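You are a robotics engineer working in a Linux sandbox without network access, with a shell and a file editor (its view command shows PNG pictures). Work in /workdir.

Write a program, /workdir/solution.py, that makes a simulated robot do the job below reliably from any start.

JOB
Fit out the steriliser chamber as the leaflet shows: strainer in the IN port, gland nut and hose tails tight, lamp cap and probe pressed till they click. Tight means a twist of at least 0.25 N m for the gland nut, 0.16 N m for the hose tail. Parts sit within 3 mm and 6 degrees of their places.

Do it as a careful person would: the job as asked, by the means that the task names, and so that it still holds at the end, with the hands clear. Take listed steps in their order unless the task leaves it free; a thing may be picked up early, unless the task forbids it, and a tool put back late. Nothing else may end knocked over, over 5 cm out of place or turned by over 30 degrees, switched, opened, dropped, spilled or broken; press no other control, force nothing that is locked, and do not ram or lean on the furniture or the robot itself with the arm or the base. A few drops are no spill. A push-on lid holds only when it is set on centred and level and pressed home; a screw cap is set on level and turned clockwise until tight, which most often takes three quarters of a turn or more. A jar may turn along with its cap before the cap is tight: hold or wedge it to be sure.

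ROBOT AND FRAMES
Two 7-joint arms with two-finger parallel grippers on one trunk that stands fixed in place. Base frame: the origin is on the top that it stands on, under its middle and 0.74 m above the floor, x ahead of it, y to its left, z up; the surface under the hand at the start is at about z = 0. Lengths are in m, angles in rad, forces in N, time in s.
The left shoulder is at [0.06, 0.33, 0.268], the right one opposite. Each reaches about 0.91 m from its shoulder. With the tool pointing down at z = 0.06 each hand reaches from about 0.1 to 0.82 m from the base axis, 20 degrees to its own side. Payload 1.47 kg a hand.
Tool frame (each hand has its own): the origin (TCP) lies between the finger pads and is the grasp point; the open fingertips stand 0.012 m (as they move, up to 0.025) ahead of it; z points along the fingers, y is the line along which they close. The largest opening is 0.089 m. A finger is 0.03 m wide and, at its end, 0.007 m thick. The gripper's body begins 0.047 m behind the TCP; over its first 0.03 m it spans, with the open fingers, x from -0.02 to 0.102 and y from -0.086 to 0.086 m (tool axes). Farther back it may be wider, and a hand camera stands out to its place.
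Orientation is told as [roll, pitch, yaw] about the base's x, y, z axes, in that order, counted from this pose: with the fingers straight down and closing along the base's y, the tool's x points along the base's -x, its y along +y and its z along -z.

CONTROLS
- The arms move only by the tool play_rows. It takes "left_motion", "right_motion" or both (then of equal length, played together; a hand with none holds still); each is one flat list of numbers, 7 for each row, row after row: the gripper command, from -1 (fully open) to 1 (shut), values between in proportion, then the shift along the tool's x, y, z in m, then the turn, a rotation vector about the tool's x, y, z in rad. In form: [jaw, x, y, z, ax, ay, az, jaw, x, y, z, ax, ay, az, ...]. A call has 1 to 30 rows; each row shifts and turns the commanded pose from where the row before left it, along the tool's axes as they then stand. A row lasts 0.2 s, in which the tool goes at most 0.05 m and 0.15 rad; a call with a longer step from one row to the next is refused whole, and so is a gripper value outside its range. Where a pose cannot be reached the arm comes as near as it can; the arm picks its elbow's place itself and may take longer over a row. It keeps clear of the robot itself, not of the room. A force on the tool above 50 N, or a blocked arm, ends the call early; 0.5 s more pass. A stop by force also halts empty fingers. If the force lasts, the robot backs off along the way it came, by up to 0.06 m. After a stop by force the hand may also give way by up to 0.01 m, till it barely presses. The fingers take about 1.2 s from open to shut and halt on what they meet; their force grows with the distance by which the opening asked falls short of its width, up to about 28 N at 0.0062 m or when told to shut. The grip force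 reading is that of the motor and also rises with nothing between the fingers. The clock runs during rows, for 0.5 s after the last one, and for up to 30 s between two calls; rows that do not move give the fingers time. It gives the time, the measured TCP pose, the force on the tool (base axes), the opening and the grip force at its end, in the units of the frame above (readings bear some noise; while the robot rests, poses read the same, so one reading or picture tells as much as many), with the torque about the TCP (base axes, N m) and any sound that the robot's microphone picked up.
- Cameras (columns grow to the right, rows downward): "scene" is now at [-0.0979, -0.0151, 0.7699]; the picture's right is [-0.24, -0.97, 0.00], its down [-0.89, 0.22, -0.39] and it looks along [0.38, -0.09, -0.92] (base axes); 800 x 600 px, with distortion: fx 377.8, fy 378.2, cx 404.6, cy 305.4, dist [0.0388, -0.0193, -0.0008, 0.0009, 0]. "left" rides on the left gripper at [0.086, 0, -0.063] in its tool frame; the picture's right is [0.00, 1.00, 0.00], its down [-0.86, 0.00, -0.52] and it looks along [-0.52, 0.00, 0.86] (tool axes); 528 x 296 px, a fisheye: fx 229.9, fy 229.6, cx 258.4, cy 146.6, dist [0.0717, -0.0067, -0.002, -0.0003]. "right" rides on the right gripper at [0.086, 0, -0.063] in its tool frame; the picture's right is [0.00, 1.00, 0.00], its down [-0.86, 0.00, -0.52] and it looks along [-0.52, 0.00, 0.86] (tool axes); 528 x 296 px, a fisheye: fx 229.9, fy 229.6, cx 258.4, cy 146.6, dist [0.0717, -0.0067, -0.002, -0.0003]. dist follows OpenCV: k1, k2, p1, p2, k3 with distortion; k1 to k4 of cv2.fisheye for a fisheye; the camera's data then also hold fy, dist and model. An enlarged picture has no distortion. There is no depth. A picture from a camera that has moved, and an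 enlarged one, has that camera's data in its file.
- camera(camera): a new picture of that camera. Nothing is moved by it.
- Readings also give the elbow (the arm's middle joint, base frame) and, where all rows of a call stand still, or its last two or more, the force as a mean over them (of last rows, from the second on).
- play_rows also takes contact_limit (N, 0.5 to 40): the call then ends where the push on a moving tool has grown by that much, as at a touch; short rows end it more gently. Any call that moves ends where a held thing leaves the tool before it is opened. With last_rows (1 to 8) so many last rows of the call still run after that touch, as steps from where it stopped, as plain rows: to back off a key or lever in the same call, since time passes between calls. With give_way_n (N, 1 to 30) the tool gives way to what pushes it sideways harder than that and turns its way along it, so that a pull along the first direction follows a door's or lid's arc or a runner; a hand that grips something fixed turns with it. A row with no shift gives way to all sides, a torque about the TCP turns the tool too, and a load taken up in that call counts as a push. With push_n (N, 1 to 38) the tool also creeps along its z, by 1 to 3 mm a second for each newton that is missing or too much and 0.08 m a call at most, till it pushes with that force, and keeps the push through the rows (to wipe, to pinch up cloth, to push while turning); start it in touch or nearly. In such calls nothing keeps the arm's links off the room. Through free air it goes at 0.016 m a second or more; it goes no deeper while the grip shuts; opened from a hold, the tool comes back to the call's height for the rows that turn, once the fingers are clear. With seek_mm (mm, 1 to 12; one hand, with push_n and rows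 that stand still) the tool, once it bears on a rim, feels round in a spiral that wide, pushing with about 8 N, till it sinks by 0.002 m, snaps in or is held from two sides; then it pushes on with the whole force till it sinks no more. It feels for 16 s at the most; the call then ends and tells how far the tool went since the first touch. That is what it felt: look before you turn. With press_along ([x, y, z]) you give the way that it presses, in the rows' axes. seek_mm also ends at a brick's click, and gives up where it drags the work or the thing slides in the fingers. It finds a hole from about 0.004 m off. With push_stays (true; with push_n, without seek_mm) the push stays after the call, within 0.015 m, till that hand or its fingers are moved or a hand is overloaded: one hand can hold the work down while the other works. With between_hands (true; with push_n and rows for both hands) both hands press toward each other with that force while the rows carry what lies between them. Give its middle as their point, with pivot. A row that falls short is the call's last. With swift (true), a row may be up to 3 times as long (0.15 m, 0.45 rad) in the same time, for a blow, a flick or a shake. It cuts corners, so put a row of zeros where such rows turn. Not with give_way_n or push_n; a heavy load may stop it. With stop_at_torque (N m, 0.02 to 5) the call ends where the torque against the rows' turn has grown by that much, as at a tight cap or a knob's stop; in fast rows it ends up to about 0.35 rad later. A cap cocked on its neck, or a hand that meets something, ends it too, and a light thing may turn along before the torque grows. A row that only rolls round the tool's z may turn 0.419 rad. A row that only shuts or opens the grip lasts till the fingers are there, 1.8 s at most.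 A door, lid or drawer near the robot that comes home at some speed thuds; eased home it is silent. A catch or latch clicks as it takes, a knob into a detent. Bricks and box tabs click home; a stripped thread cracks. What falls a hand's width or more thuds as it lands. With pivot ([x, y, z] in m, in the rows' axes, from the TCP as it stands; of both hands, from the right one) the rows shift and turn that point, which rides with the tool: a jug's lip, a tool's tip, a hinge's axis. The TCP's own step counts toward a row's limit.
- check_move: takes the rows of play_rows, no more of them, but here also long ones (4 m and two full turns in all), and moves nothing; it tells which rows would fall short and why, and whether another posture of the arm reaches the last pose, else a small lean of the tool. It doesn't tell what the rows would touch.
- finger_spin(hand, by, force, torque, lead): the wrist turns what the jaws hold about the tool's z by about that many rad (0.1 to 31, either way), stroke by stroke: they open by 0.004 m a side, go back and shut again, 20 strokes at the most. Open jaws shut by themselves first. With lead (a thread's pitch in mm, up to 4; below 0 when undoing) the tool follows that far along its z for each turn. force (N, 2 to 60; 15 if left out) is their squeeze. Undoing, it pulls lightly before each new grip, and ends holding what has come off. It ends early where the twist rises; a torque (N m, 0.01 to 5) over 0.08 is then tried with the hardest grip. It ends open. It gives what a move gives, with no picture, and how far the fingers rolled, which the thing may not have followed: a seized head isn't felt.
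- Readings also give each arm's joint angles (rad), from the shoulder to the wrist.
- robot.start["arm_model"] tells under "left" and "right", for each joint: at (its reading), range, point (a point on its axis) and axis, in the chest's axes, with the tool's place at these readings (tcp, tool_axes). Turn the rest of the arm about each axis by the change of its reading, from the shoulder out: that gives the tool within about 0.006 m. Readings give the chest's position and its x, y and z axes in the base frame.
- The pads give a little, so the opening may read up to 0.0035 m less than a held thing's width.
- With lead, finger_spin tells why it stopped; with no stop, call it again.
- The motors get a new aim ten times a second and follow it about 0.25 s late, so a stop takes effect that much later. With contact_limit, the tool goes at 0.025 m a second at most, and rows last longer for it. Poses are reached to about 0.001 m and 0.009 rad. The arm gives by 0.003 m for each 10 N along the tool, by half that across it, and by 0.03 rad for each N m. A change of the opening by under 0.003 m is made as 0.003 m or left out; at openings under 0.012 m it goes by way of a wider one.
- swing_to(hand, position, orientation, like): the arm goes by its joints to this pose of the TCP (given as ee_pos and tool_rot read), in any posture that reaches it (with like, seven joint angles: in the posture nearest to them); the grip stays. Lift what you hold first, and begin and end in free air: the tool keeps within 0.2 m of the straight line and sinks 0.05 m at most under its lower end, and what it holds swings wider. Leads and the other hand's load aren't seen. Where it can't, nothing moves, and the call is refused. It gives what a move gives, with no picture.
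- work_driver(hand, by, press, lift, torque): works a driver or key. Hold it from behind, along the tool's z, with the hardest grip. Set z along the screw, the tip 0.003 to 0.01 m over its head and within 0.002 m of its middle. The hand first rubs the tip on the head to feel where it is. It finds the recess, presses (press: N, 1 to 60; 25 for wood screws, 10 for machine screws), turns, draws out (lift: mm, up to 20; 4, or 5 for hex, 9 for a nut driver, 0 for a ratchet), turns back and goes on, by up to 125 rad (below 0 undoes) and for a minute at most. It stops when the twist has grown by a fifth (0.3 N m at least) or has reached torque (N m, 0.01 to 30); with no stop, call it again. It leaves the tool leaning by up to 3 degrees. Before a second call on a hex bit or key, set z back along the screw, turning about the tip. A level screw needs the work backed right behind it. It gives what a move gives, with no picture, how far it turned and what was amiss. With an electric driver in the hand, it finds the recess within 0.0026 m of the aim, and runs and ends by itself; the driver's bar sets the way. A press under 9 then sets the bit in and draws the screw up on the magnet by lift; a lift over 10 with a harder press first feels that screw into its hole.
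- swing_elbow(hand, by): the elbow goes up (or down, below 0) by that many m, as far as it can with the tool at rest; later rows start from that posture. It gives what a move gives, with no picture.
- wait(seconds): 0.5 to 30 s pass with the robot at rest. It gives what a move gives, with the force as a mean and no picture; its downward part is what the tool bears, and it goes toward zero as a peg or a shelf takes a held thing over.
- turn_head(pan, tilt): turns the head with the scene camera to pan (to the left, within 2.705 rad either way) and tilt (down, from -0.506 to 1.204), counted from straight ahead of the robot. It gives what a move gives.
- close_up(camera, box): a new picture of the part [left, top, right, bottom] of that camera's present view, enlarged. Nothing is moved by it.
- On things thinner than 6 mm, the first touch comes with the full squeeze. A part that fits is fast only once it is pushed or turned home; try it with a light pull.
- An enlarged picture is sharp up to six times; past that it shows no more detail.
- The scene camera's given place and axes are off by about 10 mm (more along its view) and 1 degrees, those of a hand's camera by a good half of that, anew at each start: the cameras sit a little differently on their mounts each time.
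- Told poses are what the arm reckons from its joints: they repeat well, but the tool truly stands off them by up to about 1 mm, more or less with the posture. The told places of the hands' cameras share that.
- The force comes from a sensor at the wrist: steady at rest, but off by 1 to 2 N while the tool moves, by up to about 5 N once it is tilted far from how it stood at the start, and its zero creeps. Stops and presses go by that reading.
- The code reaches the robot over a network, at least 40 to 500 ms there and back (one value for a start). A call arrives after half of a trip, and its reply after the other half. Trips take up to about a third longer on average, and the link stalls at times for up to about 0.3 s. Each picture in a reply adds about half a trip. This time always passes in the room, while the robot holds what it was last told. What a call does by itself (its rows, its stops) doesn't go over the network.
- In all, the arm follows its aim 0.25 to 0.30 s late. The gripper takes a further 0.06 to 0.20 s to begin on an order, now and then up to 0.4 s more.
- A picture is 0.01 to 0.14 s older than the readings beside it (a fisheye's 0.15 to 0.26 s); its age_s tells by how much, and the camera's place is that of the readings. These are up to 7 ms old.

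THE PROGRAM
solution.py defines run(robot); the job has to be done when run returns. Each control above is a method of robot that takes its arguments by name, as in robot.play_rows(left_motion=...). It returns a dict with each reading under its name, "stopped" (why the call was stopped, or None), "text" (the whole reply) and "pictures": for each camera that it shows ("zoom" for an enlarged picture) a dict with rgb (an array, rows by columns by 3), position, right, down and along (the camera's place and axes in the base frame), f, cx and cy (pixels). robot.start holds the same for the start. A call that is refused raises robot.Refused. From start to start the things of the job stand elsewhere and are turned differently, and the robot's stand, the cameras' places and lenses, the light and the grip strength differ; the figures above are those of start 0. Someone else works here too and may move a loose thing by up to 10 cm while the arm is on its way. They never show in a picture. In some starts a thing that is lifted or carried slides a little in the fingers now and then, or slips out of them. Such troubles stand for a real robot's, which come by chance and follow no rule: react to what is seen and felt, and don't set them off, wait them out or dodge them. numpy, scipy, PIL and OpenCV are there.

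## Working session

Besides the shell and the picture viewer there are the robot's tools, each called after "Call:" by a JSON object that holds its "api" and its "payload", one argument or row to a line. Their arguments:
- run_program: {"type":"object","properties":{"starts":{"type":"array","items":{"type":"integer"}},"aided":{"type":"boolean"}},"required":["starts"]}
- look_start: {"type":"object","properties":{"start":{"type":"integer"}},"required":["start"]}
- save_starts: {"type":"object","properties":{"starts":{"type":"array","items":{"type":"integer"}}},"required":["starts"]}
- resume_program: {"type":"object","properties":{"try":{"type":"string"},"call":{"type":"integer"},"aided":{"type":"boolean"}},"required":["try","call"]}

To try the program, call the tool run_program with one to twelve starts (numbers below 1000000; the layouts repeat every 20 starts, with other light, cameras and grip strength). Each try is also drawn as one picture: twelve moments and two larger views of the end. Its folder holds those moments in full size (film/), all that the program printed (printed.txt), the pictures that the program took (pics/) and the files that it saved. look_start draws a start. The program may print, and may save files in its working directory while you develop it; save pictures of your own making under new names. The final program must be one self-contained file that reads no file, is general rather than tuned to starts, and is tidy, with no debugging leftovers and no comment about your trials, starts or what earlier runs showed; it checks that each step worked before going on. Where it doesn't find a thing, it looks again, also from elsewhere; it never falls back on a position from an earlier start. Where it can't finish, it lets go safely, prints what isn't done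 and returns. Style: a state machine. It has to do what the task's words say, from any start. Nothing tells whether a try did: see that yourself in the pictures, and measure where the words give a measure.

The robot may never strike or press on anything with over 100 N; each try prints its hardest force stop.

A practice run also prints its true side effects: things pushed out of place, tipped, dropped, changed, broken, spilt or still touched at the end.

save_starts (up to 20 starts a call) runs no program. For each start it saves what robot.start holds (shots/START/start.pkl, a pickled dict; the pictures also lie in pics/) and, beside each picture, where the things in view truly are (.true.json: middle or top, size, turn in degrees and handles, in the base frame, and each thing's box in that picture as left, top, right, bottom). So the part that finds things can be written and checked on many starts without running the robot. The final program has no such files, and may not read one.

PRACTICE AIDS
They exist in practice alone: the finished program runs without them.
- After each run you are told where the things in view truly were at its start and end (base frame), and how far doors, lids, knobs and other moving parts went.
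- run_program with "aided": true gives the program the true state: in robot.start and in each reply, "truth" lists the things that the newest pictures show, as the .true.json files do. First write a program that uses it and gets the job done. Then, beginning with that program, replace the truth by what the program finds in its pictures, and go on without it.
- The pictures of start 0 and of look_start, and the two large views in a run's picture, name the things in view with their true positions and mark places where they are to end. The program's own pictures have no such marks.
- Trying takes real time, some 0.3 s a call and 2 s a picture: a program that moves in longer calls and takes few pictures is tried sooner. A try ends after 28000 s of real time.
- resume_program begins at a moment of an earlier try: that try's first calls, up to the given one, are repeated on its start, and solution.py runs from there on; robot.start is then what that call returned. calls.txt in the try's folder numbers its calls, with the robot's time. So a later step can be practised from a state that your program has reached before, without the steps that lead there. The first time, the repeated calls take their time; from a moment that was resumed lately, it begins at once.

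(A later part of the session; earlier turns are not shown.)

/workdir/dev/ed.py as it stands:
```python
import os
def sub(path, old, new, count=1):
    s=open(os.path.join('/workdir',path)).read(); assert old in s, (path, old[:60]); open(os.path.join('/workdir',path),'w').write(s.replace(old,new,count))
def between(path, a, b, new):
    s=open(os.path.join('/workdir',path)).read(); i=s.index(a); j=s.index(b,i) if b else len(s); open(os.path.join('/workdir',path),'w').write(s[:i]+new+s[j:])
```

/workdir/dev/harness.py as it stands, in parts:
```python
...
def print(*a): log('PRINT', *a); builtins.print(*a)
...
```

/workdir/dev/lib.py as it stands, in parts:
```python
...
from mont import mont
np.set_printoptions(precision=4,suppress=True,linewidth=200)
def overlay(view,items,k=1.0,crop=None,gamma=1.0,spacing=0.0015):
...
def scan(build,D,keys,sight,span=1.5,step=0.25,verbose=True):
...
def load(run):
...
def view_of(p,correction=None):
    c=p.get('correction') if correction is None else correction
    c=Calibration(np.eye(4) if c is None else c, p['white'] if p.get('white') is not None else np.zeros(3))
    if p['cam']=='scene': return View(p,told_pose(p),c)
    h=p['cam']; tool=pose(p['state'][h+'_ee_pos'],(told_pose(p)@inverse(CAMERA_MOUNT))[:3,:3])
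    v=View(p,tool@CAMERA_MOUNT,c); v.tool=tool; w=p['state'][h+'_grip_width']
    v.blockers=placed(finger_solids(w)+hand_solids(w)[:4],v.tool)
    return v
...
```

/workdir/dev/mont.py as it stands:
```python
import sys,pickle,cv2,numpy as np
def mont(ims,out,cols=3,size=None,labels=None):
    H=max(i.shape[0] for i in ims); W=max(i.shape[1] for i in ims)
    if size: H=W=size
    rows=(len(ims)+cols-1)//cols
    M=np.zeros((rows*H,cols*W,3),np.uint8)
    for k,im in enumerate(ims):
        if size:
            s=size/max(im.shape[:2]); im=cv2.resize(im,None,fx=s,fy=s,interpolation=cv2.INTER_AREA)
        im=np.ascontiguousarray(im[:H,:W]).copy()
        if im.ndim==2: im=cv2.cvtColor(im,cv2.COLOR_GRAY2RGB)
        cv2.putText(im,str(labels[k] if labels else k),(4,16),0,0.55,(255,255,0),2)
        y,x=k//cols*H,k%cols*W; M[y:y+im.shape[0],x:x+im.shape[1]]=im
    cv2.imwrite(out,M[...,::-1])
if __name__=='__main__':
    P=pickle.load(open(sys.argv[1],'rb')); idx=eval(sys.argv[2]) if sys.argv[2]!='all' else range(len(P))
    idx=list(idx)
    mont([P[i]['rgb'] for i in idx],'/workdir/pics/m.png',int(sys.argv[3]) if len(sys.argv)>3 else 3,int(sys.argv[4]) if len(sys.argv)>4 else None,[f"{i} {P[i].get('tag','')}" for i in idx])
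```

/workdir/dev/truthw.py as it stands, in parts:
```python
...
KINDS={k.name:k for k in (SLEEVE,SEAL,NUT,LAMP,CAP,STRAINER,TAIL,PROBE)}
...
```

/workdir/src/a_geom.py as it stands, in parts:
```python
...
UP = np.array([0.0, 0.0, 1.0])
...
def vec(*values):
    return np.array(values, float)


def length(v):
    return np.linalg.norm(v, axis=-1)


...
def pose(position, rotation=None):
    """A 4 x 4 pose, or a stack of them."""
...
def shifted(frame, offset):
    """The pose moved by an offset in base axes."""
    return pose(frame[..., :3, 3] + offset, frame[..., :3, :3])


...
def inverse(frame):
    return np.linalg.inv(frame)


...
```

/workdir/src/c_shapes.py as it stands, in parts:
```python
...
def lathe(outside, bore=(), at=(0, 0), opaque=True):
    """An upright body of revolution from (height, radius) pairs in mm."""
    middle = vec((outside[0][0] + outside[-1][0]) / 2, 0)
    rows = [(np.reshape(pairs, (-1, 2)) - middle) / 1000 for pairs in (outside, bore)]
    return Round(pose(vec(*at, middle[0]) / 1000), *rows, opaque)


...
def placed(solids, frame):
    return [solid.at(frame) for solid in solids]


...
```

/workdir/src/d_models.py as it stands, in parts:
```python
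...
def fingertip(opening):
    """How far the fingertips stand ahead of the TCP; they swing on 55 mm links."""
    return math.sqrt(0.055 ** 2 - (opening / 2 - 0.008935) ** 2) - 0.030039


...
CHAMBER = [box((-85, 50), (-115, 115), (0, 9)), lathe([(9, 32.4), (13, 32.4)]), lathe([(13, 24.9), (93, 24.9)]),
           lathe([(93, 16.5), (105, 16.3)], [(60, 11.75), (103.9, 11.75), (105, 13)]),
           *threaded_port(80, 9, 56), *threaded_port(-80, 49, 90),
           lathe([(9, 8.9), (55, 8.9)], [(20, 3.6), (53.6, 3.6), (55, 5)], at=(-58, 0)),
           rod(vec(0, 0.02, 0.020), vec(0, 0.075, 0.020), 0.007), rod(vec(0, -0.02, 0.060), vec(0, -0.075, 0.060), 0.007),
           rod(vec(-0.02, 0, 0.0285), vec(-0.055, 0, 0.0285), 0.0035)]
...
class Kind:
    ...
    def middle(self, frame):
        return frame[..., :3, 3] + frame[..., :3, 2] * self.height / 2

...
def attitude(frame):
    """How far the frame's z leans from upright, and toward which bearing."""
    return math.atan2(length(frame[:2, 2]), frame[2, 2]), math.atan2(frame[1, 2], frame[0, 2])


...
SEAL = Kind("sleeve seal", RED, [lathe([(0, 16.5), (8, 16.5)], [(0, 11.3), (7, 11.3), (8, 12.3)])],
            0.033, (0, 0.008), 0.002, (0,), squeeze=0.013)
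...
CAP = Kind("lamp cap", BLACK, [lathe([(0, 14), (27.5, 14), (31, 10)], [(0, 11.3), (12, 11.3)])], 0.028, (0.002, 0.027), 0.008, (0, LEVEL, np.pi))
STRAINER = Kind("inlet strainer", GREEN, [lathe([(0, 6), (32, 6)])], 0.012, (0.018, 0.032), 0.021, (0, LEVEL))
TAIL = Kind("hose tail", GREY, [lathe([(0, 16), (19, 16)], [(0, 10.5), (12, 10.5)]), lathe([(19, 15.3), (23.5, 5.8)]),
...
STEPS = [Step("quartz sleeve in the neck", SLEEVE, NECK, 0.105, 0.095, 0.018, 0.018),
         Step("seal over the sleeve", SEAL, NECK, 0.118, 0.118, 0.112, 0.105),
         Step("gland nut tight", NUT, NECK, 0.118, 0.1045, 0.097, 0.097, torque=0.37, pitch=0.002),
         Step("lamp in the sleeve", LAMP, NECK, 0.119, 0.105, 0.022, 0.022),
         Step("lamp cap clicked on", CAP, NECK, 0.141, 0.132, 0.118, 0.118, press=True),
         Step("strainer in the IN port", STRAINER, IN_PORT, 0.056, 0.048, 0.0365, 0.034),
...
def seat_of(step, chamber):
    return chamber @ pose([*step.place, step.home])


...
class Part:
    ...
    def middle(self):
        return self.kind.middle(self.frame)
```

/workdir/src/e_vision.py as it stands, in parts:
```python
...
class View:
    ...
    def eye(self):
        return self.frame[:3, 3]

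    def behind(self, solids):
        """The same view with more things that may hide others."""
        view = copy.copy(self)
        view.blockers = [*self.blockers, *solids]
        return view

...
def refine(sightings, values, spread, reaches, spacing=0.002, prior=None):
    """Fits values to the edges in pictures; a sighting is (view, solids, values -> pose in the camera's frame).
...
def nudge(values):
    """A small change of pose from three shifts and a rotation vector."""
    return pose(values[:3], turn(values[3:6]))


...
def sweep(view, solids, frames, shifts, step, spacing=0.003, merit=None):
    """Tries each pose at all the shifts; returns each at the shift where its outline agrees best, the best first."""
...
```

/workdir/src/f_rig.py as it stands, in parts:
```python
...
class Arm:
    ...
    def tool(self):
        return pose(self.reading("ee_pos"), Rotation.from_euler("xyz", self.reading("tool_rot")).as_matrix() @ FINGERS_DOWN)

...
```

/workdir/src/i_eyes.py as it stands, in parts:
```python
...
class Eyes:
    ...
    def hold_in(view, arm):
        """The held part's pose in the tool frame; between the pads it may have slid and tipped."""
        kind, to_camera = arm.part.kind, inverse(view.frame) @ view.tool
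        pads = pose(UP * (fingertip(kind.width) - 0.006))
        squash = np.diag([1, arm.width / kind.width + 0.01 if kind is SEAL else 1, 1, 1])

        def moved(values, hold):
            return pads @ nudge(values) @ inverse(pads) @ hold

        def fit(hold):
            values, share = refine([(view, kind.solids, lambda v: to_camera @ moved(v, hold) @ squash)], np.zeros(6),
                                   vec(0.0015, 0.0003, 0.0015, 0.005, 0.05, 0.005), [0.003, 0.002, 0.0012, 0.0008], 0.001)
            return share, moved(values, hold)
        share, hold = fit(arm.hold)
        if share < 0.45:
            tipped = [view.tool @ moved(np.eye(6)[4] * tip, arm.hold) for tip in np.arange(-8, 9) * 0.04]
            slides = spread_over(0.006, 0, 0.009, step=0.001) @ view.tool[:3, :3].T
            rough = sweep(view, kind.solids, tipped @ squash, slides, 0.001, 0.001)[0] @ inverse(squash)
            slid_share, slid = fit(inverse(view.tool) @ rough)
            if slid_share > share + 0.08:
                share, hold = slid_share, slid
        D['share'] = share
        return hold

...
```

```bash
cd /workdir/dev && cat > e2.py <<'E'
from ed import *
sub('src/d_models.py','[lathe([(0, 6), (32, 6)])]','[lathe([(0, 5), (1, 6), (5, 6), (27, 6), (31, 6), (32, 5)])]')
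between('src/i_eyes.py','''        pads = pose(UP * (fingertip(kind.width) - 0.006))''','''        share, hold = fit(arm.hold)''','''        pads, middle = pose(UP * (fingertip(kind.width) - 0.006)), pose(UP * kind.height / 2)
        squash = np.diag([1, arm.width / kind.width + 0.01 if kind is SEAL else 1, 1, 1])

        def moved(values, hold):
            return pads @ nudge(values) @ inverse(pads) @ hold

        def fit(hold):
            def seen(values):
                """The size is left free, as it tells the distance too poorly."""
                return to_camera @ moved(values, hold) @ middle @ np.diag([*[1 + values[6]] * 3, 1]) @ inverse(middle) @ squash
            values, share = refine([(view, kind.solids, seen)], np.zeros(7), vec(0.001, 0.0003, 0.0012, 0.005, 0.04, 0.005, 0.03),
                                   [0.003, 0.002, 0.0012, 0.0008], 0.001)
            return share, moved(values, hold)
''')
E
python3 e2.py; cat > s5.py <<'E'
from lib import *
from types import SimpleNamespace as NS
D={}
for r in sys.argv[1:]:
  seen=set()
  for p in pickle.load(open(f'MI_{r}.pkl','rb')):
    if 'measure' not in p['tag'] or p['held'] in seen: continue
    seen.add(p['held']); v=view_of(p); k=KINDS[p['held']]
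    built=CHAMBER+[s for st,q in zip(STEPS,p['parts']) if q[2] for s in placed(st.kind.solids,seat_of(st,np.eye(4)))]
    arm=NS(part=NS(kind=k),hold=p['hold'],width=p['state'][p['cam']+'_grip_width'])
    h=Eyes.hold_in(v.behind(placed(built,p['chamber'])),arm)
    t=min([t for t in p['truth'] if t['name']==k.name],key=lambda t:length(vec(*t['centre'])-v.tool[:3,3]))
    e=lambda h:((k.middle(v.tool@h)-t['centre'])@v.tool[:3,:3]*1e3).round(1)
    print(r[-1],k.name[-6:],round(D['share'],2),'prior',e(p['hold']),'fit',e(h),'tilt',round(math.degrees(attitude(v.tool@h)[0]),1),t['tilt'])
E
python3 s5.py 028_start0 028_start1 028_start2 028_start3 | sort -k2,2 -s
```

```text
Traceback (most recent call last):
  File "/workdir/dev/s5.py", line 11, in <module>
    h=Eyes.hold_in(v.behind(placed(built,p['chamber'])),arm)
  File "SRC", line 1506, in hold_in
NameError: name 'D' is not defined
```

```bash
cd /workdir/dev && sed -i 's/^np.set_printoptions/D={}\nnp.set_printoptions/' lib.py && sed -i '/^D={}/d' s5.py && python3 s5.py 028_start0 028_start1 028_start2 028_start3 | sort -k2,2 -s
```

```text
0 e seal 0.54 prior [-0.8  0.7  0.9] fit [-1.   0.7  0.5] tilt 0.1 0
0 e lamp 0.56 prior [ 1.4 -0.9  0. ] fit [ 0.6 -0.8 -0. ] tilt 0.4 0
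0 e tail 0.38 prior [-2.1 -0.2 -0.2] fit [-2.  -0.3  0.1] tilt 0.3 0
1 e seal 0.57 prior [ 0.2 -0.2  0.4] fit [-0.4 -0.2 -0. ] tilt 0.4 0
1 e lamp 0.56 prior [ 0.8  0.4 -0.5] fit [ 0.5  0.2 -0.6] tilt 0.2 0
1 e tail 0.41 prior [0.8 0.5 1. ] fit [0.5 0.5 0.4] tilt 0.3 0
2 e seal 0.55 prior [-0.1  0.3  0.9] fit [-0.7  0.3  0.2] tilt 0.1 0
2 e lamp 0.45 prior [ 2.2 -0.2 -1.8] fit [-6.1 -0.2  6.1] tilt 2.9 1
2 e tail 0.32 prior [ 0.4 -0.   0.6] fit [ 0.2 -0.1  0.3] tilt 0.3 0
3 e seal 0.64 prior [-0.2 -0.1  0.6] fit [-0.8 -0.1 -0.2] tilt 0.2 0
3 e lamp 0.6 prior [ 0.7  0.2 -0.5] fit [-0.2 -0.1 -1.3] tilt 0.4 0
3 e tail 0.39 prior [-0.1 -0.   0.2] fit [-0.2 -0.1 -0.1] tilt 0.4 0
0 mp cap 0.6 prior [1.1 0.3 0.7] fit [0.8 0.4 0.3] tilt 1.1 0
1 mp cap 0.66 prior [ 0.4 -0.4 -0.2] fit [ 0.3 -0.4 -0.4] tilt 0.8 0
2 mp cap 0.56 prior [0.3 0.3 0.5] fit [0.2 0.3 0.4] tilt 0.4 0
3 mp cap 0.64 prior [ 0.4 -0.1  0.6] fit [-0.  -0.1 -0. ] tilt 0.7 1
0 nd nut 0.56 prior [ 1.1 -0.2  1. ] fit [ 0.4 -0.3 -0.1] tilt 0.2 0
1 nd nut 0.61 prior [0.  0.5 0.2] fit [-0.1  0.6 -0. ] tilt 0.4 0
2 nd nut 0.5 prior [-0.6  0.1 -0.3] fit [-0.7 -0.  -0.6] tilt 0.2 0
3 nd nut 0.47 prior [-0.2 -0.1 -0.2] fit [-0.1 -0.1 -0.2] tilt 0.3 0
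0 rainer 0.5 prior [ 1.  -0.   0.4] fit [-0.  -0.  -0.8] tilt 0.3 0
1 rainer 0.55 prior [2.  0.4 0.8] fit [ 1.4  0.4 -0. ] tilt 0.4 1
2 rainer 0.46 prior [ 0.9 -0.6  0.5] fit [ 0.6 -0.6  0.2] tilt 0.3 0
3 rainer 0.6 prior [ 0.4 -0.2  0.2] fit [ 0.2 -0.2 -0.2] tilt 0.1 0
0 sleeve 0.25 prior [-2.1 -0.7 -0.4] fit [-1.2 -0.4  0.1] tilt 0.4 1
1 sleeve 0.33 prior [-0.8 -0.2  0.1] fit [-0.9 -0.  -0. ] tilt 0.3 0
2 sleeve 0.38 prior [-0.8  0.7  0. ] fit [-0.8  0.3  0.2] tilt 0.4 1
3 sleeve 0.4 prior [-2.3  0.7 -0.5] fit [-0.2  0.4 -0.3] tilt 0.6 1
```

```bash
cd /workdir/dev && cat > e3.py <<'E'
from ed import *
sub('src/i_eyes.py','''            rough = sweep(view, kind.solids, tipped @ squash, slides, 0.001, 0.001)[0] @ inverse(squash)
''','''            rough = sweep(view, kind.solids, tipped @ squash, slides, 0.001, 0.001,
                          lambda _: -length(slides * [25, 25, 10]))[0] @ inverse(squash)
''')
E
python3 e3.py; python3 s5.py 028_start0 028_start2 | grep "lamp\|sleeve\|tail"; cat > s6.py <<'E'
from lib import *
from types import SimpleNamespace as NS
ims=[]
for r,n in (('028_start2','purple lamp'),('028_start0','quartz sleeve'),('028_start0','hose tail')):
  for p in pickle.load(open(f'MI_{r}.pkl','rb')):
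    if 'measure' not in p['tag'] or p['held']!=n: continue
    v=view_of(p); k=KINDS[n]
    arm=NS(part=NS(kind=k),hold=p['hold'],width=p['state'][p['cam']+'_grip_width'])
    h=Eyes.hold_in(v,arm)
    ims.append(overlay(v,[(k.solids,v.tool@h)],1,gamma=0.7,spacing=0.003)); break
mont(ims,'/workdir/pics/m.png',3,440,['']*3)
E
python3 s6.py
```

```text
0 sleeve 0.25 prior [-2.1 -0.7 -0.4] fit [-1.2 -0.4  0.1] tilt 0.4 1
0 e lamp 0.56 prior [ 1.4 -0.9  0. ] fit [ 0.6 -0.8 -0. ] tilt 0.4 0
0 e tail 0.38 prior [-2.1 -0.2 -0.2] fit [-2.  -0.3  0.1] tilt 0.3 0
2 sleeve 0.38 prior [-0.8  0.7  0. ] fit [-0.8  0.3  0.2] tilt 0.4 1
2 e lamp 0.36 prior [ 2.2 -0.2 -1.8] fit [ 0.8 -0.  -2.1] tilt 0.8 1
2 e tail 0.32 prior [ 0.4 -0.   0.6] fit [ 0.2 -0.1  0.3] tilt 0.3 0
```

View /workdir/pics/m.png

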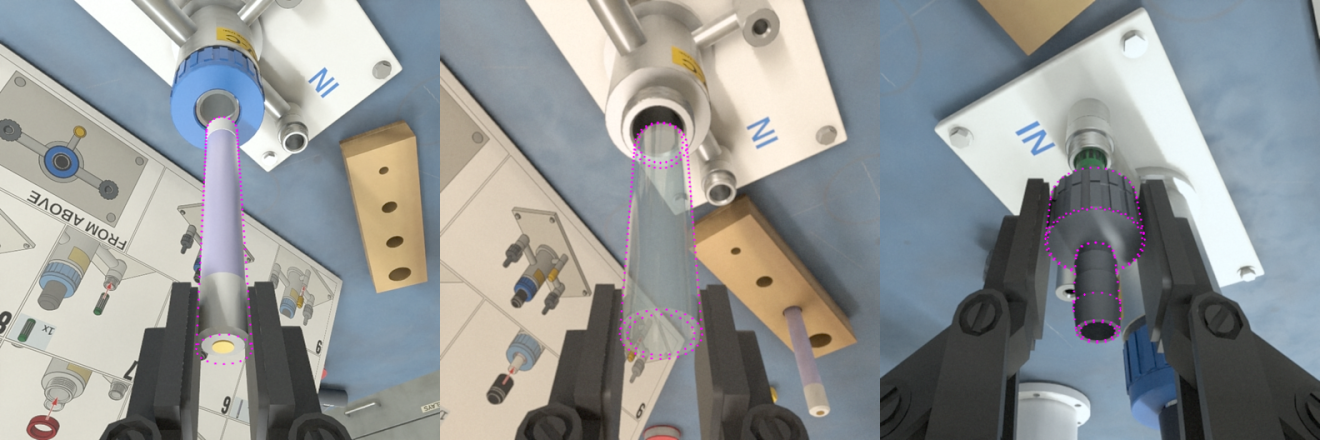

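```bash
cd /workdir/dev && cat > s7.py <<'E'
from lib import *
def build(D): return [lathe([(0,D['r']),(D['b'],D['r']),(D['h']-D['c'],D['r']),(D['h'],D['e'])])]
Dm=dict(e=6.5,c=1,r=7.5,b=100,h=118)
S=[]
for r in range(4):
  for p in pickle.load(open(f'MI_028_start{r}.pkl','rb')):
    if p['tag'].startswith('lamp') and 'inspect' in p['tag']:
        v=view_of(p); built=CHAMBER+[s for st,q in zip(STEPS,p['parts']) if q[2] for s in placed(st.kind.solids,seat_of(st,np.eye(4)))]
        sh,_=refine([(v,built,lambda u:inverse(v.frame)@shifted(p['chamber'],u))],np.zeros(3),vec(.002,.002,.0007),[0.003,0.0015,0.0008],0.001)
        ch=shifted(p['chamber'],sh); S.append((v.behind(placed(built,ch)),seat_of(STEPS[3],ch)))
for it in range(3):
    T=[]
    for v,F in S:
        x,s=refine([(v,build(Dm),lambda x:inverse(v.frame)@shifted(F,x))],np.zeros(3),vec(.001,.001,.00001),[0.002,0.001,0.0007],0.001); T.append((v,shifted(F,x)))
    Dm=scan(build,Dm,'hcerb',T,2 if it else 4,0.2,it==2)
mont([overlay(v,[(build(Dm),F)],1,gamma=.7) for v,F in T],'/workdir/pics/m.png',4,300,['']*4)
E
python3 s7.py
```

```text
Traceback (most recent call last):
  File "/workdir/dev/s7.py", line 15, in <module>
    Dm=scan(build,Dm,'hcerb',T,2 if it else 4,0.2,it==2)
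  File "/workdir/dev/lib.py", line 34, in scan
    a,b=sharp(view,[S[i] for i in idx],F); tot+=a; n+=b; view.blockers=old
        ~~~~~^^^^^^^^^^^^^^^^^^^^^^^^^^^^
  File "/workdir/dev/lib.py", line 19, in sharp
    ol=Outline(view,solids,inverse(view.frame)@frame,spacing)
  File "SRC", line 618, in __init__
  File "SRC", line 618, in <genexpr>
  File "SRC", line 233, in edges
ValueError: negative dimensions are not allowed
```

View /workdir/pics/m.png

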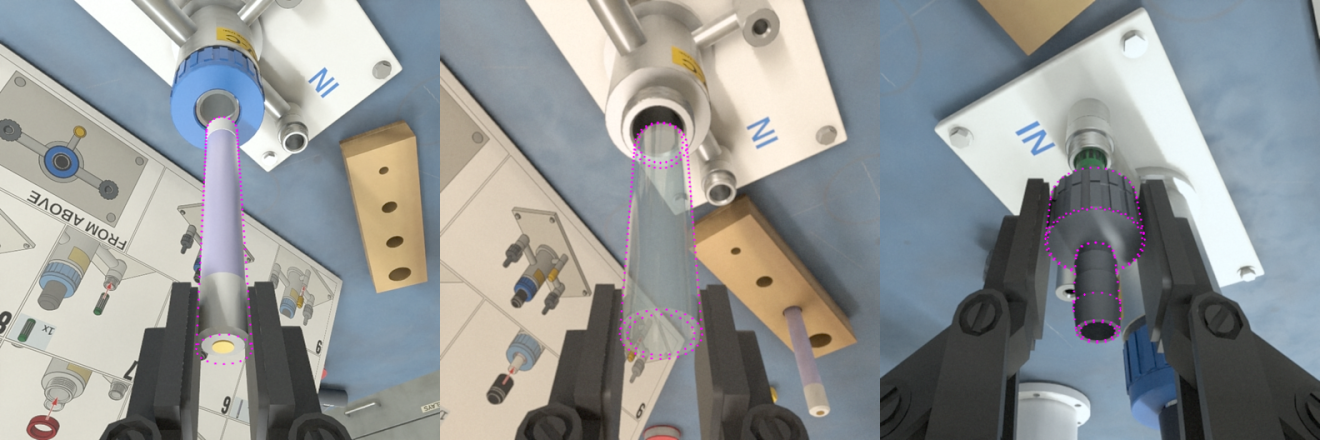

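```bash
cd /workdir; ls; wc -l src/*.py dev/harness.py; cat mk.sh; cat src/f_rig.py
```

```text
dev
last.sh
lg.sh
lg2.sh
mk.sh
pics
runs
shots
solution.py
src
st.sh
start0
    83 src/a_geom.py
    58 src/b_kin.py
   150 src/c_shapes.py
   198 src/d_models.py
   226 src/e_vision.py
   196 src/f_rig.py
   197 src/g_world.py
   201 src/h_plan.py
   239 src/i_eyes.py
   191 src/j_scout.py
   263 src/k_hands.py
   199 src/l_job.py
   107 dev/harness.py
  2308 total
#!/bin/bash
cd /workdir; cat src/[a-y]_*.py dev/harness.py "$@" > solution.py; python3 -c "import ast;ast.parse(open('solution.py').read())" && wc -l solution.py


# ---------------------------------------------------------------- the robot

class Setback(Exception):
    """Something did not work; the step may be tried again."""


class Unreachable(Setback):
    """The arm did not get where it was sent."""


class Rig:
    """The robot with its latest readings."""

    def __init__(self, robot):
        self.robot = robot
        self.readings = dict(robot.start)
        self.settled = True
        self.clicks = 0
        self.calibration = Calibration()    # of the scene camera
        self.overview = None
        self.arms = [Arm(self, hand) for hand in HANDS]

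    def call(self, control, **arguments):
        reply = getattr(self.robot, control)(**arguments)
        self.readings.update(reply)
        self.clicks += any(sound in str(reply.get("heard")) for sound in ("snap", "click"))
        if control in ("play_rows", "swing_to", "turn_head"):
            self.settled = False
        return reply

    def settle(self):
        if not self.settled:
            self.call("wait", seconds=0.5)
            self.settled = True

    def picture(self, camera, region=None):
        self.settle()
        if region is None:
            return self.call("camera", camera=camera)["pictures"][camera]
        return self.call("close_up", camera=camera, box=region)["pictures"]["zoom"]

    def look(self, points=None, margin=0.0):
        """A picture from the scene camera, enlarged round the points if there are any."""
        region = None
        if points is not None:
            region = region_round(View(self.overview, told_pose(self.overview), self.calibration), np.atleast_2d(points), margin)
        picture = self.picture("scene", region)
        if region is None:
            self.overview = picture
        return View(picture, told_pose(picture), self.calibration)

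    def other(self, arm):
        return self.arms[arm is self.arms[0]]


def region_round(view, points, margin):
    """The part of a view that holds the points with a margin in m round them, or None."""
    pixels = view.project(points)
    if not view.shows(pixels.mean(0), 4):
        return None
    border = margin * view.focal[0] / length(points - view.eye).min()
    half = max((np.ptp(pixels, axis=0) / 2 + border).max(), view.size[0] / 20)
    middle = (pixels.min(0) + pixels.max(0)) / 2
    return [int(v) for v in (*np.maximum(middle - half, 0), *np.minimum(middle + half, view.size))]


class Arm:
    """One arm with its hand, its camera and the pose that it was last told to take."""

    def __init__(self, rig, hand):
        self.rig, self.hand = rig, hand
        self.chain = Chain(hand, rig.readings)
        self.lens = rig.readings["pictures"][hand]
        self.calibration = Calibration()
        self.chamber = None     # the chamber's pose as this arm reckons it
        self.aim = self.tool
        self.opening = FULL_OPENING
        self.part = None        # what it holds
        self.hold = None        # that part's pose in the tool frame

    def reading(self, name):
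        return np.array(self.rig.readings[f"{self.hand}_{name}"], float)

    @property
    def tool(self):
        return pose(self.reading("ee_pos"), Rotation.from_euler("xyz", self.reading("tool_rot")).as_matrix() @ FINGERS_DOWN)

    @property
    def joints(self):
        return self.reading("joint angles")

    @property
    def width(self):
        return float(self.reading("grip_width"))

    @property
    def force(self):
        return self.reading("contact_force")

    @property
    def twist(self):
        """The torque with which a thing resists being turned clockwise, seen from above."""
        return float(self.reading("wrist_torque")[2])

    @property
    def holding(self):
        """Whether its part is still between the fingers; the soft seal shows only in their force."""
        if self.part.kind is SEAL:
            return self.reading("finger_force") > 1
        return self.width > self.part.kind.width - 0.004

    def rows_to(self, goal, step, angle):
        """Rows that lead straight from the present aim to the goal."""
        shift = goal[:3, 3] - self.aim[:3, 3]
        rotvec = rotvec_of(self.aim[:3, :3].T @ goal[:3, :3])
        count = int(max(length(shift) / step, length(rotvec) / angle)) + 1
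        return [np.r_[shift / count @ self.aim[:3, :3] @ turn(rotvec * i / count), rotvec / count] for i in range(count)]

    def motion(self, rows):
        jaw = float(np.clip(1 - 2 * self.opening / FULL_OPENING, -1, 1))
        return {f"{self.hand}_motion": [float(value) for row in rows for value in (jaw, *row)]}

    def play(self, rows, **options):
        """Plays the rows; returns why they were stopped, or None."""
        for first in range(0, len(rows), 30):
            stopped = self.rig.call("play_rows", **self.motion(rows[first:first + 30]), **options)["stopped"]
            if stopped:
                return stopped
        return None

    def glide(self, goal, step=0.03, angle=0.12, **options):
        """Goes straight to the goal; returns why it was stopped short of it, or None."""
        begin = self.aim
        stopped = self.play(self.rows_to(goal, step, angle), **options)
        self.aim = goal
        if stopped and "measured" in stopped:
            self.aim = self.tool
        elif stopped:
            way = np.r_[goal[:3, 3] - begin[:3, 3], 0.05 * rotvec_of(goal[:3, :3] @ begin[:3, :3].T)]
            gone = np.r_[self.tool[:3, 3] - begin[:3, 3], 0.05 * rotvec_of(self.tool[:3, :3] @ begin[:3, :3].T)]
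            way *= gone @ way / (way @ way + 1e-12)
            self.aim = pose(begin[:3, 3] + way[:3], turn(way[3:] / 0.05) @ begin[:3, :3])
        if not same_pose(self.aim, self.tool, 0.002 + 0.0004 * length(self.force), 0.04):
            self.aim = self.tool
        return stopped

    def move(self, goal, **options):
        """Goes straight to the goal through free air."""
        for _ in range(2):
            stopped = self.glide(goal, **options)
            if stopped:
                raise Setback(f"the {self.hand} hand {stopped}")
            if self.aim is goal:
                return
        if not same_pose(goal, self.tool, 0.005, 0.06):
            raise Unreachable(f"the {self.hand} hand fell short")

    def can_glide(self, goal):
        reply = self.rig.call("check_move", **self.motion(self.rows_to(goal, 0.04, 0.4)))
        return "short by" not in reply["text"]

    def swing(self, goal, joints):
        orientation = Rotation.from_matrix(goal[:3, :3] @ FINGERS_DOWN).as_euler("xyz")
        try:
            stopped = self.rig.call("swing_to", hand=self.hand, position=goal[:3, 3].tolist(),
                                    orientation=orientation.tolist(), like=joints.tolist())["stopped"]
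        except self.rig.robot.Refused as refusal:
            raise Unreachable(f"the {self.hand} arm cannot swing there: {refusal}")
        self.aim = goal
        if stopped or not same_pose(goal, self.tool, 0.01, 0.06):
            self.aim = self.tool
            raise (Setback if stopped else Unreachable)(f"the {self.hand} arm's swing fell short: {stopped}")

    def grip(self, opening):
        opening = float(np.clip(opening, 0, FULL_OPENING))
        if abs(opening - self.opening) > 0.001:
            self.opening = opening
            self.play([np.zeros(6)])

    def look(self, points=None, margin=0.0):
        """A picture from the hand's camera, enlarged round the points if there are any."""
        region = None
        if points is not None:
            region = region_round(View(self.lens, self.aim @ CAMERA_MOUNT, self.calibration), np.atleast_2d(points), margin)
        picture = self.rig.picture(self.hand, region)
        tool = pose(self.tool[:3, 3], (told_pose(picture) @ inverse(CAMERA_MOUNT))[:3, :3])
        view = View(picture, tool @ CAMERA_MOUNT, self.calibration)
        view.tool = tool
        view.blockers = placed(finger_solids(self.width) + hand_solids(self.width)[:4], tool)
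        return view


def same_pose(a, b, distance, angle):
    return length(a[:3, 3] - b[:3, 3]) < distance and length(rotvec_of(a[:3, :3] @ b[:3, :3].T)) < angle
```

```bash
cd /workdir; cat src/k_hands.py
```

```text
# ---------------------------------------------------------------- what the hands do

STILL = [np.zeros(6)] * 2


def feel_to(arm, goal, limit=4.0, step=0.0015):
    """Goes slowly to the goal; tells whether it touched something on the way."""
    stopped = arm.glide(goal, step=step, contact_limit=limit)
    if stopped and "left the tool" in stopped:
        raise Setback(f"the {arm.hand} hand lost what it held")
    return bool(stopped)


def lower(arm, depth, limit=4.0, step=0.0015):
    return depth > 0 and feel_to(arm, shifted(arm.aim, -UP * depth), limit, step)


def rise(arm, height):
    arm.move(shifted(arm.aim, UP * height))


def foot_of(arm):
    """The height of the held part's foot."""
    return (arm.tool @ arm.hold)[2, 3]


def upright_at(arm, foot):
    """The aim that stands the held part upright with its foot at the point."""
    held = arm.aim @ arm.hold
    return pose(foot, frame_along(held[:3, 2]).T @ held[:3, :3]) @ inverse(arm.hold)


def seek(arm):
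    """Lets the arm feel round for the hole that the held part bears beside."""
    arm.play(STILL, push_n=8, seek_mm=4, press_along=(-UP @ arm.aim[:3, :3]).tolist())
    arm.aim = arm.tool


class Hands:
    def __init__(self, world, planner, eyes):
        self.world, self.planner, self.eyes = world, planner, eyes

    def approach(self, part, plan):
        """Goes to the part and looks at it and its neighbours; tells whether the planned grip still suits."""
        arm, expected = plan.arm, part.frame
        self.world.park(self.world.rig.other(arm))
        arm.grip(plan.opening)
        self.world.travel(arm, plan.take.above, plan.take.joints)
        if not self.eyes.locate(arm, part):
            raise Setback(f"the {part.kind.name} is not where it was")
        for other in self.world.parts:
            loose = other is not part and not other.fitted and other.frame is not None and not other.in_block
            if loose and length(other.middle - part.middle) < 0.08:
                self.eyes.locate(arm, other, 0.01)
        tool = part.frame @ inverse(expected) @ plan.take.tool
        reach = same_pose(tool, plan.take.tool, 0.025, 0.3) and self.planner.best(
            arm, tool[None], plan.opening, self.planner.lift_for(part), part)
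        if not reach or reach.cost > plan.take.cost + 0.8:
            return False
        plan.take = reach
        return True

    def take(self, part, plan):
        arm, kind, reach = plan.arm, part.kind, plan.take
        arm.move(reach.above)
        if feel_to(arm, reach.tool, step=0.003):
            raise Setback(f"the fingers met something on the way to the {kind.name}")
        if kind is SEAL:
            arm.grip(kind.width + 0.008)
            if lower(arm, 0.006, 2.5, 0.0007):
                rise(arm, 0.0012)
        arm.grip(kind.width - kind.squeeze)
        if kind is not SEAL and abs(arm.width - kind.width) > 0.0035:
            raise Setback(f"the fingers did not close on the {kind.name}")
        arm.part, arm.hold = part, inverse(plan.grasp)
        arm.move(reach.above, step=0.012)
        self.make_sure(arm)

    @staticmethod
    def make_sure(arm):
        if not arm.holding:
            raise Setback(f"the {arm.part.kind.name} is not in the hand")

    def carry(self, arm, reach):
        self.world.travel(arm, reach.above, reach.joints)
        self.make_sure(arm)

    @staticmethod
    def let_go(arm):
        part, arm.part = arm.part, None
        part.frame = arm.tool @ arm.hold
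        arm.grip(part.kind.width + 0.008)

    def set_down(self, arm, reach):
        """Lowers the held part from above the reach until it bears, and leaves it there."""
        part = arm.part
        near = shifted(reach.tool, 0.2 * (reach.above - reach.tool)[:3, 3])
        if feel_to(arm, near, step=0.003) and part.kind.hole:
            seek(arm)
        feel_to(arm, shifted(reach.tool, UP * -0.004), 2.5)
        self.let_go(arm)
        part.frame = part.kind.settled(part.frame, max(part.kind.lowest(reach.tool @ arm.hold), 0))
        part.moves += 1
        arm.move(reach.above)

    def put_back(self, arm, plan):
        """Returns the held part to where it was taken from, or else to an open place, or else to whatever is below."""
        part = arm.part
        frames = [shifted(part.frame, (spot - part.middle) * [1, 1, 0]) for spot in self.planner.free_spots(part, 3)]
        reaches = [plan.take]
        if frames and not part.in_block:
            reaches.append(self.planner.best(arm, np.array(frames) @ plan.grasp, plan.opening, 0.05, part))
        for reach in filter(None, reaches):
            try:
                self.carry(arm, reach)
            except Unreachable:
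                continue
            self.set_down(arm, reach)
            return
        lower(arm, part.kind.lowest(arm.aim @ arm.hold), step=0.003)

    def line_up(self, arm, step):
        """Brings the held part upright to just over its way in; returns where that begins."""
        for _ in range(3):
            mouth = self.eyes.measure(arm, step)
            goal = upright_at(arm, mouth + UP * 0.014)
            if same_pose(goal, arm.aim, 0.003, 0.02):
                break
            arm.move(goal)
        arm.move(upright_at(arm, mouth + UP * 0.004))
        return mouth

    def insert(self, arm, step, deep):
        """Lowers the held part into its place until its foot is that deep or it bears; returns the place."""
        for _ in range(3):
            mouth = self.line_up(arm, step)
            over, inside = arm.aim, step.inside + mouth[2] - step.entry
            if step.kind is SEAL:
                lower(arm, foot_of(arm) - mouth[2] + 0.0005, 2.5, 0.0007)
                return mouth
            for _ in range(2):
                if lower(arm, foot_of(arm) - max(inside - 0.004, deep)) and foot_of(arm) > inside:
                    seek(arm)
                else:
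                    break
            if foot_of(arm) < inside:
                if not step.torque and not step.press:
                    if lower(arm, foot_of(arm) - deep - 0.006, 4, 0.003):
                        lower(arm, foot_of(arm) - deep - 0.006, 8)
                    lower(arm, foot_of(arm) - deep, 3)
                elif step.press:
                    lower(arm, foot_of(arm) - deep, 5)
                return mouth
            arm.move(shifted(over, UP * 0.01), step=0.006)
            self.make_sure(arm)
        raise Setback(f"the {step.kind.name} does not go in")

    def window(self, arm, part, tool):
        """How far the tool can roll back and forth from this pose without touching anything."""
        rolls = np.arange(-60, 61) * 0.1
        joints = arm.chain.solve(tool, arm.joints)[0] + np.outer(rolls, np.eye(7)[6])
        other = self.world.rig.other(arm)
        solids = self.world.things(part) + self.world.arm_solids(other, other.joints)
        tools = tool @ pose(np.zeros(3), about_z(rolls))
        tips, rest, links = self.world.clearance(arm, tools, joints, part.kind.width + 0.008, solids)
        free = (tips > 0) & (rest > 0.002) & (links > -0.005)
        free &= (joints[:, 6] > arm.chain.low[6] + 0.15) & (joints[:, 6] < arm.chain.high[6] - 0.15)
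        free[60] = True
        runs = ndimage.label(free)[0]
        return rolls[runs == runs[60]][[0, -1]]

    def grip_in_place(self, arm, part):
        """Brings the open fingers round a part that stands in the chamber."""
        grasp, opening = grasp_frame(part.kind, part.frame, 0, None), part.kind.width + 0.008
        if feel_to(arm, self.hover(arm, part, grips_on(part.frame[None], grasp), opening, 0.04), step=0.003):
            raise Setback(f"the fingers met something on the way to the {part.kind.name}")

    def screw(self, arm, step, part, place):
        """Turns a part that sits on its thread clockwise, stroke by stroke, until it is tight."""
        kind, lead = step.kind, step.pitch / (2 * np.pi)
        grasp = grasp_frame(kind, np.eye(4), 0, None)
        first_foot = foot_of(arm) if arm.part else part.frame[2, 3]
        yaw = yaw_of(arm.aim) + np.pi

        def tool_at(roll, foot):
            return pose([*place[:2], max(foot, step.home)], about_z(yaw - roll)) @ grasp
        low, high = self.window(arm, part, tool_at(0, step.home))
        if high - low < 0.5:
            raise Unreachable(f"the {arm.hand} hand has no room to turn the {kind.name}")
        roll, turned = 0.0, 0.0
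        if arm.part:
            roll = turned = min(high, 1.5)
            axis = pose(place - UP * lead * roll, about_z(-roll)) @ pose(-place)
            if arm.glide(axis @ arm.aim, angle=0.1, stop_at_torque=0.12):
                roll = turned = wrap(yaw - yaw_of(arm.aim) - np.pi)
            self.let_go(arm)
        low = max(low, min(high, roll + 1.5) - 3.0)
        high = min(high, low + 3.0)
        while turned < 45:
            arm.move(tool_at(low, first_foot - lead * turned), angle=0.35)
            roll, idle = low, arm.twist
            arm.grip(kind.width - 0.01)
            if abs(arm.width - kind.width) > 0.0035:
                raise Setback(f"the fingers did not close on the {kind.name}")
            while roll < high - 0.03 and arm.twist - idle < step.torque:
                goal = high if arm.twist - idle < 0.09 else roll + 0.04
                stopped = arm.glide(tool_at(goal, first_foot - lead * (turned + goal - low)), angle=0.1,
                                    **({"stop_at_torque": 0.12} if goal == high else {}))
                roll = max(goal + wrap(yaw - goal - yaw_of(arm.aim) - np.pi), roll + 0.01) if stopped else goal
            tight = arm.twist - idle >= step.torque
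            turned += roll - low
            D['turned'] = turned, arm.twist - idle, low, high
            arm.grip(kind.width + 0.008)
            if tight:
                return
        raise Setback(f"the {kind.name} does not get tight")

    def hover(self, arm, part, tools, opening, height):
        """Brings the fingers to that height over the handiest of the poses, which it returns."""
        reach = self.planner.best(arm, tools, opening, height + 0.01, part)
        if not reach:
            raise Unreachable(f"the {arm.hand} hand cannot get at the {part.kind.name}")
        arm.grip(opening)
        self.world.travel(arm, reach.above, reach.joints)
        rise(arm, -0.01)
        return reach.tool

    def press(self, arm, step, part):
        """Pushes the part down with the shut fingertips, harder each time, until it clicks or is home."""
        rig, above = self.world.rig, part.frame[2, 3] - step.home + 0.005
        home = seat_of(step, arm.chamber)[:3, 3] + UP * (step.kind.height + fingertip(0))
        self.hover(arm, part, pose(home + UP * 0.001, [tool_rotation(yaw) for yaw in SPINS]), 0.0, above)
        clicks = rig.clicks
        for force in (25, 40, None) if step.press else (4, 8):
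            depth = arm.aim[2, 3] - home[2] + 0.0003 * (force or 50) * step.press
            arm.glide(shifted(arm.aim, -UP * depth), step=0.001, **({"contact_limit": force} if force else {}))
            if rig.clicks > clicks or arm.tool[2, 3] + 0.0003 * arm.force[2] < home[2] + 0.001:
                break
        D['pressed'] = arm.tool[2, 3] - home[2], rig.clicks - clicks
        rise(arm, above + 0.01)

    def ease_on(self, arm, step, part):
        """Strokes the high side of a tipped seal outward over the sleeve's rim, then pushes it down beside the sleeve."""
        lean, bearing = attitude(part.frame)
        low_side, rim = vec(math.cos(bearing), math.sin(bearing), 0), apply(arm.chamber, UP[None] * step.entry)[0]
        yaws = bearing + np.pi / 2 + np.add.outer([0, np.pi], [0, -0.3, 0.3]).ravel() if lean > 0.1 else SPINS
        top = part.middle[2] + 0.0165 * math.sin(lean) + 0.004 - rim[2]
        tools = pose(rim + UP * (fingertip(0) + 0.001), [tool_rotation(yaw) for yaw in yaws])
        over_rim = self.hover(arm, part, tools, 0.0, max(top, 0) + 0.003)
        if part.middle[2] > rim[2] - 0.004:
            arm.move(shifted(arm.aim, -0.003 * low_side * (lean > 0.1)))
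            for _ in range(2):
                if not feel_to(arm, shifted(over_rim, -0.009 * low_side * (lean > 0.1)), 6, 0.001):
                    break
            rise(arm, 0.008)
        opening = SLEEVE.width + 0.003
        arm.grip(opening)
        arm.move(shifted(over_rim, UP * (0.008 + fingertip(opening) - fingertip(0))))
        lower(arm, arm.aim[2, 3] - fingertip(opening) - step.home - SEAL.height + 0.001, 5, 0.001)
        D['pressed'] = arm.tool[2, 3] - fingertip(opening) - step.home - SEAL.height, 0
        rise(arm, 0.02)
```

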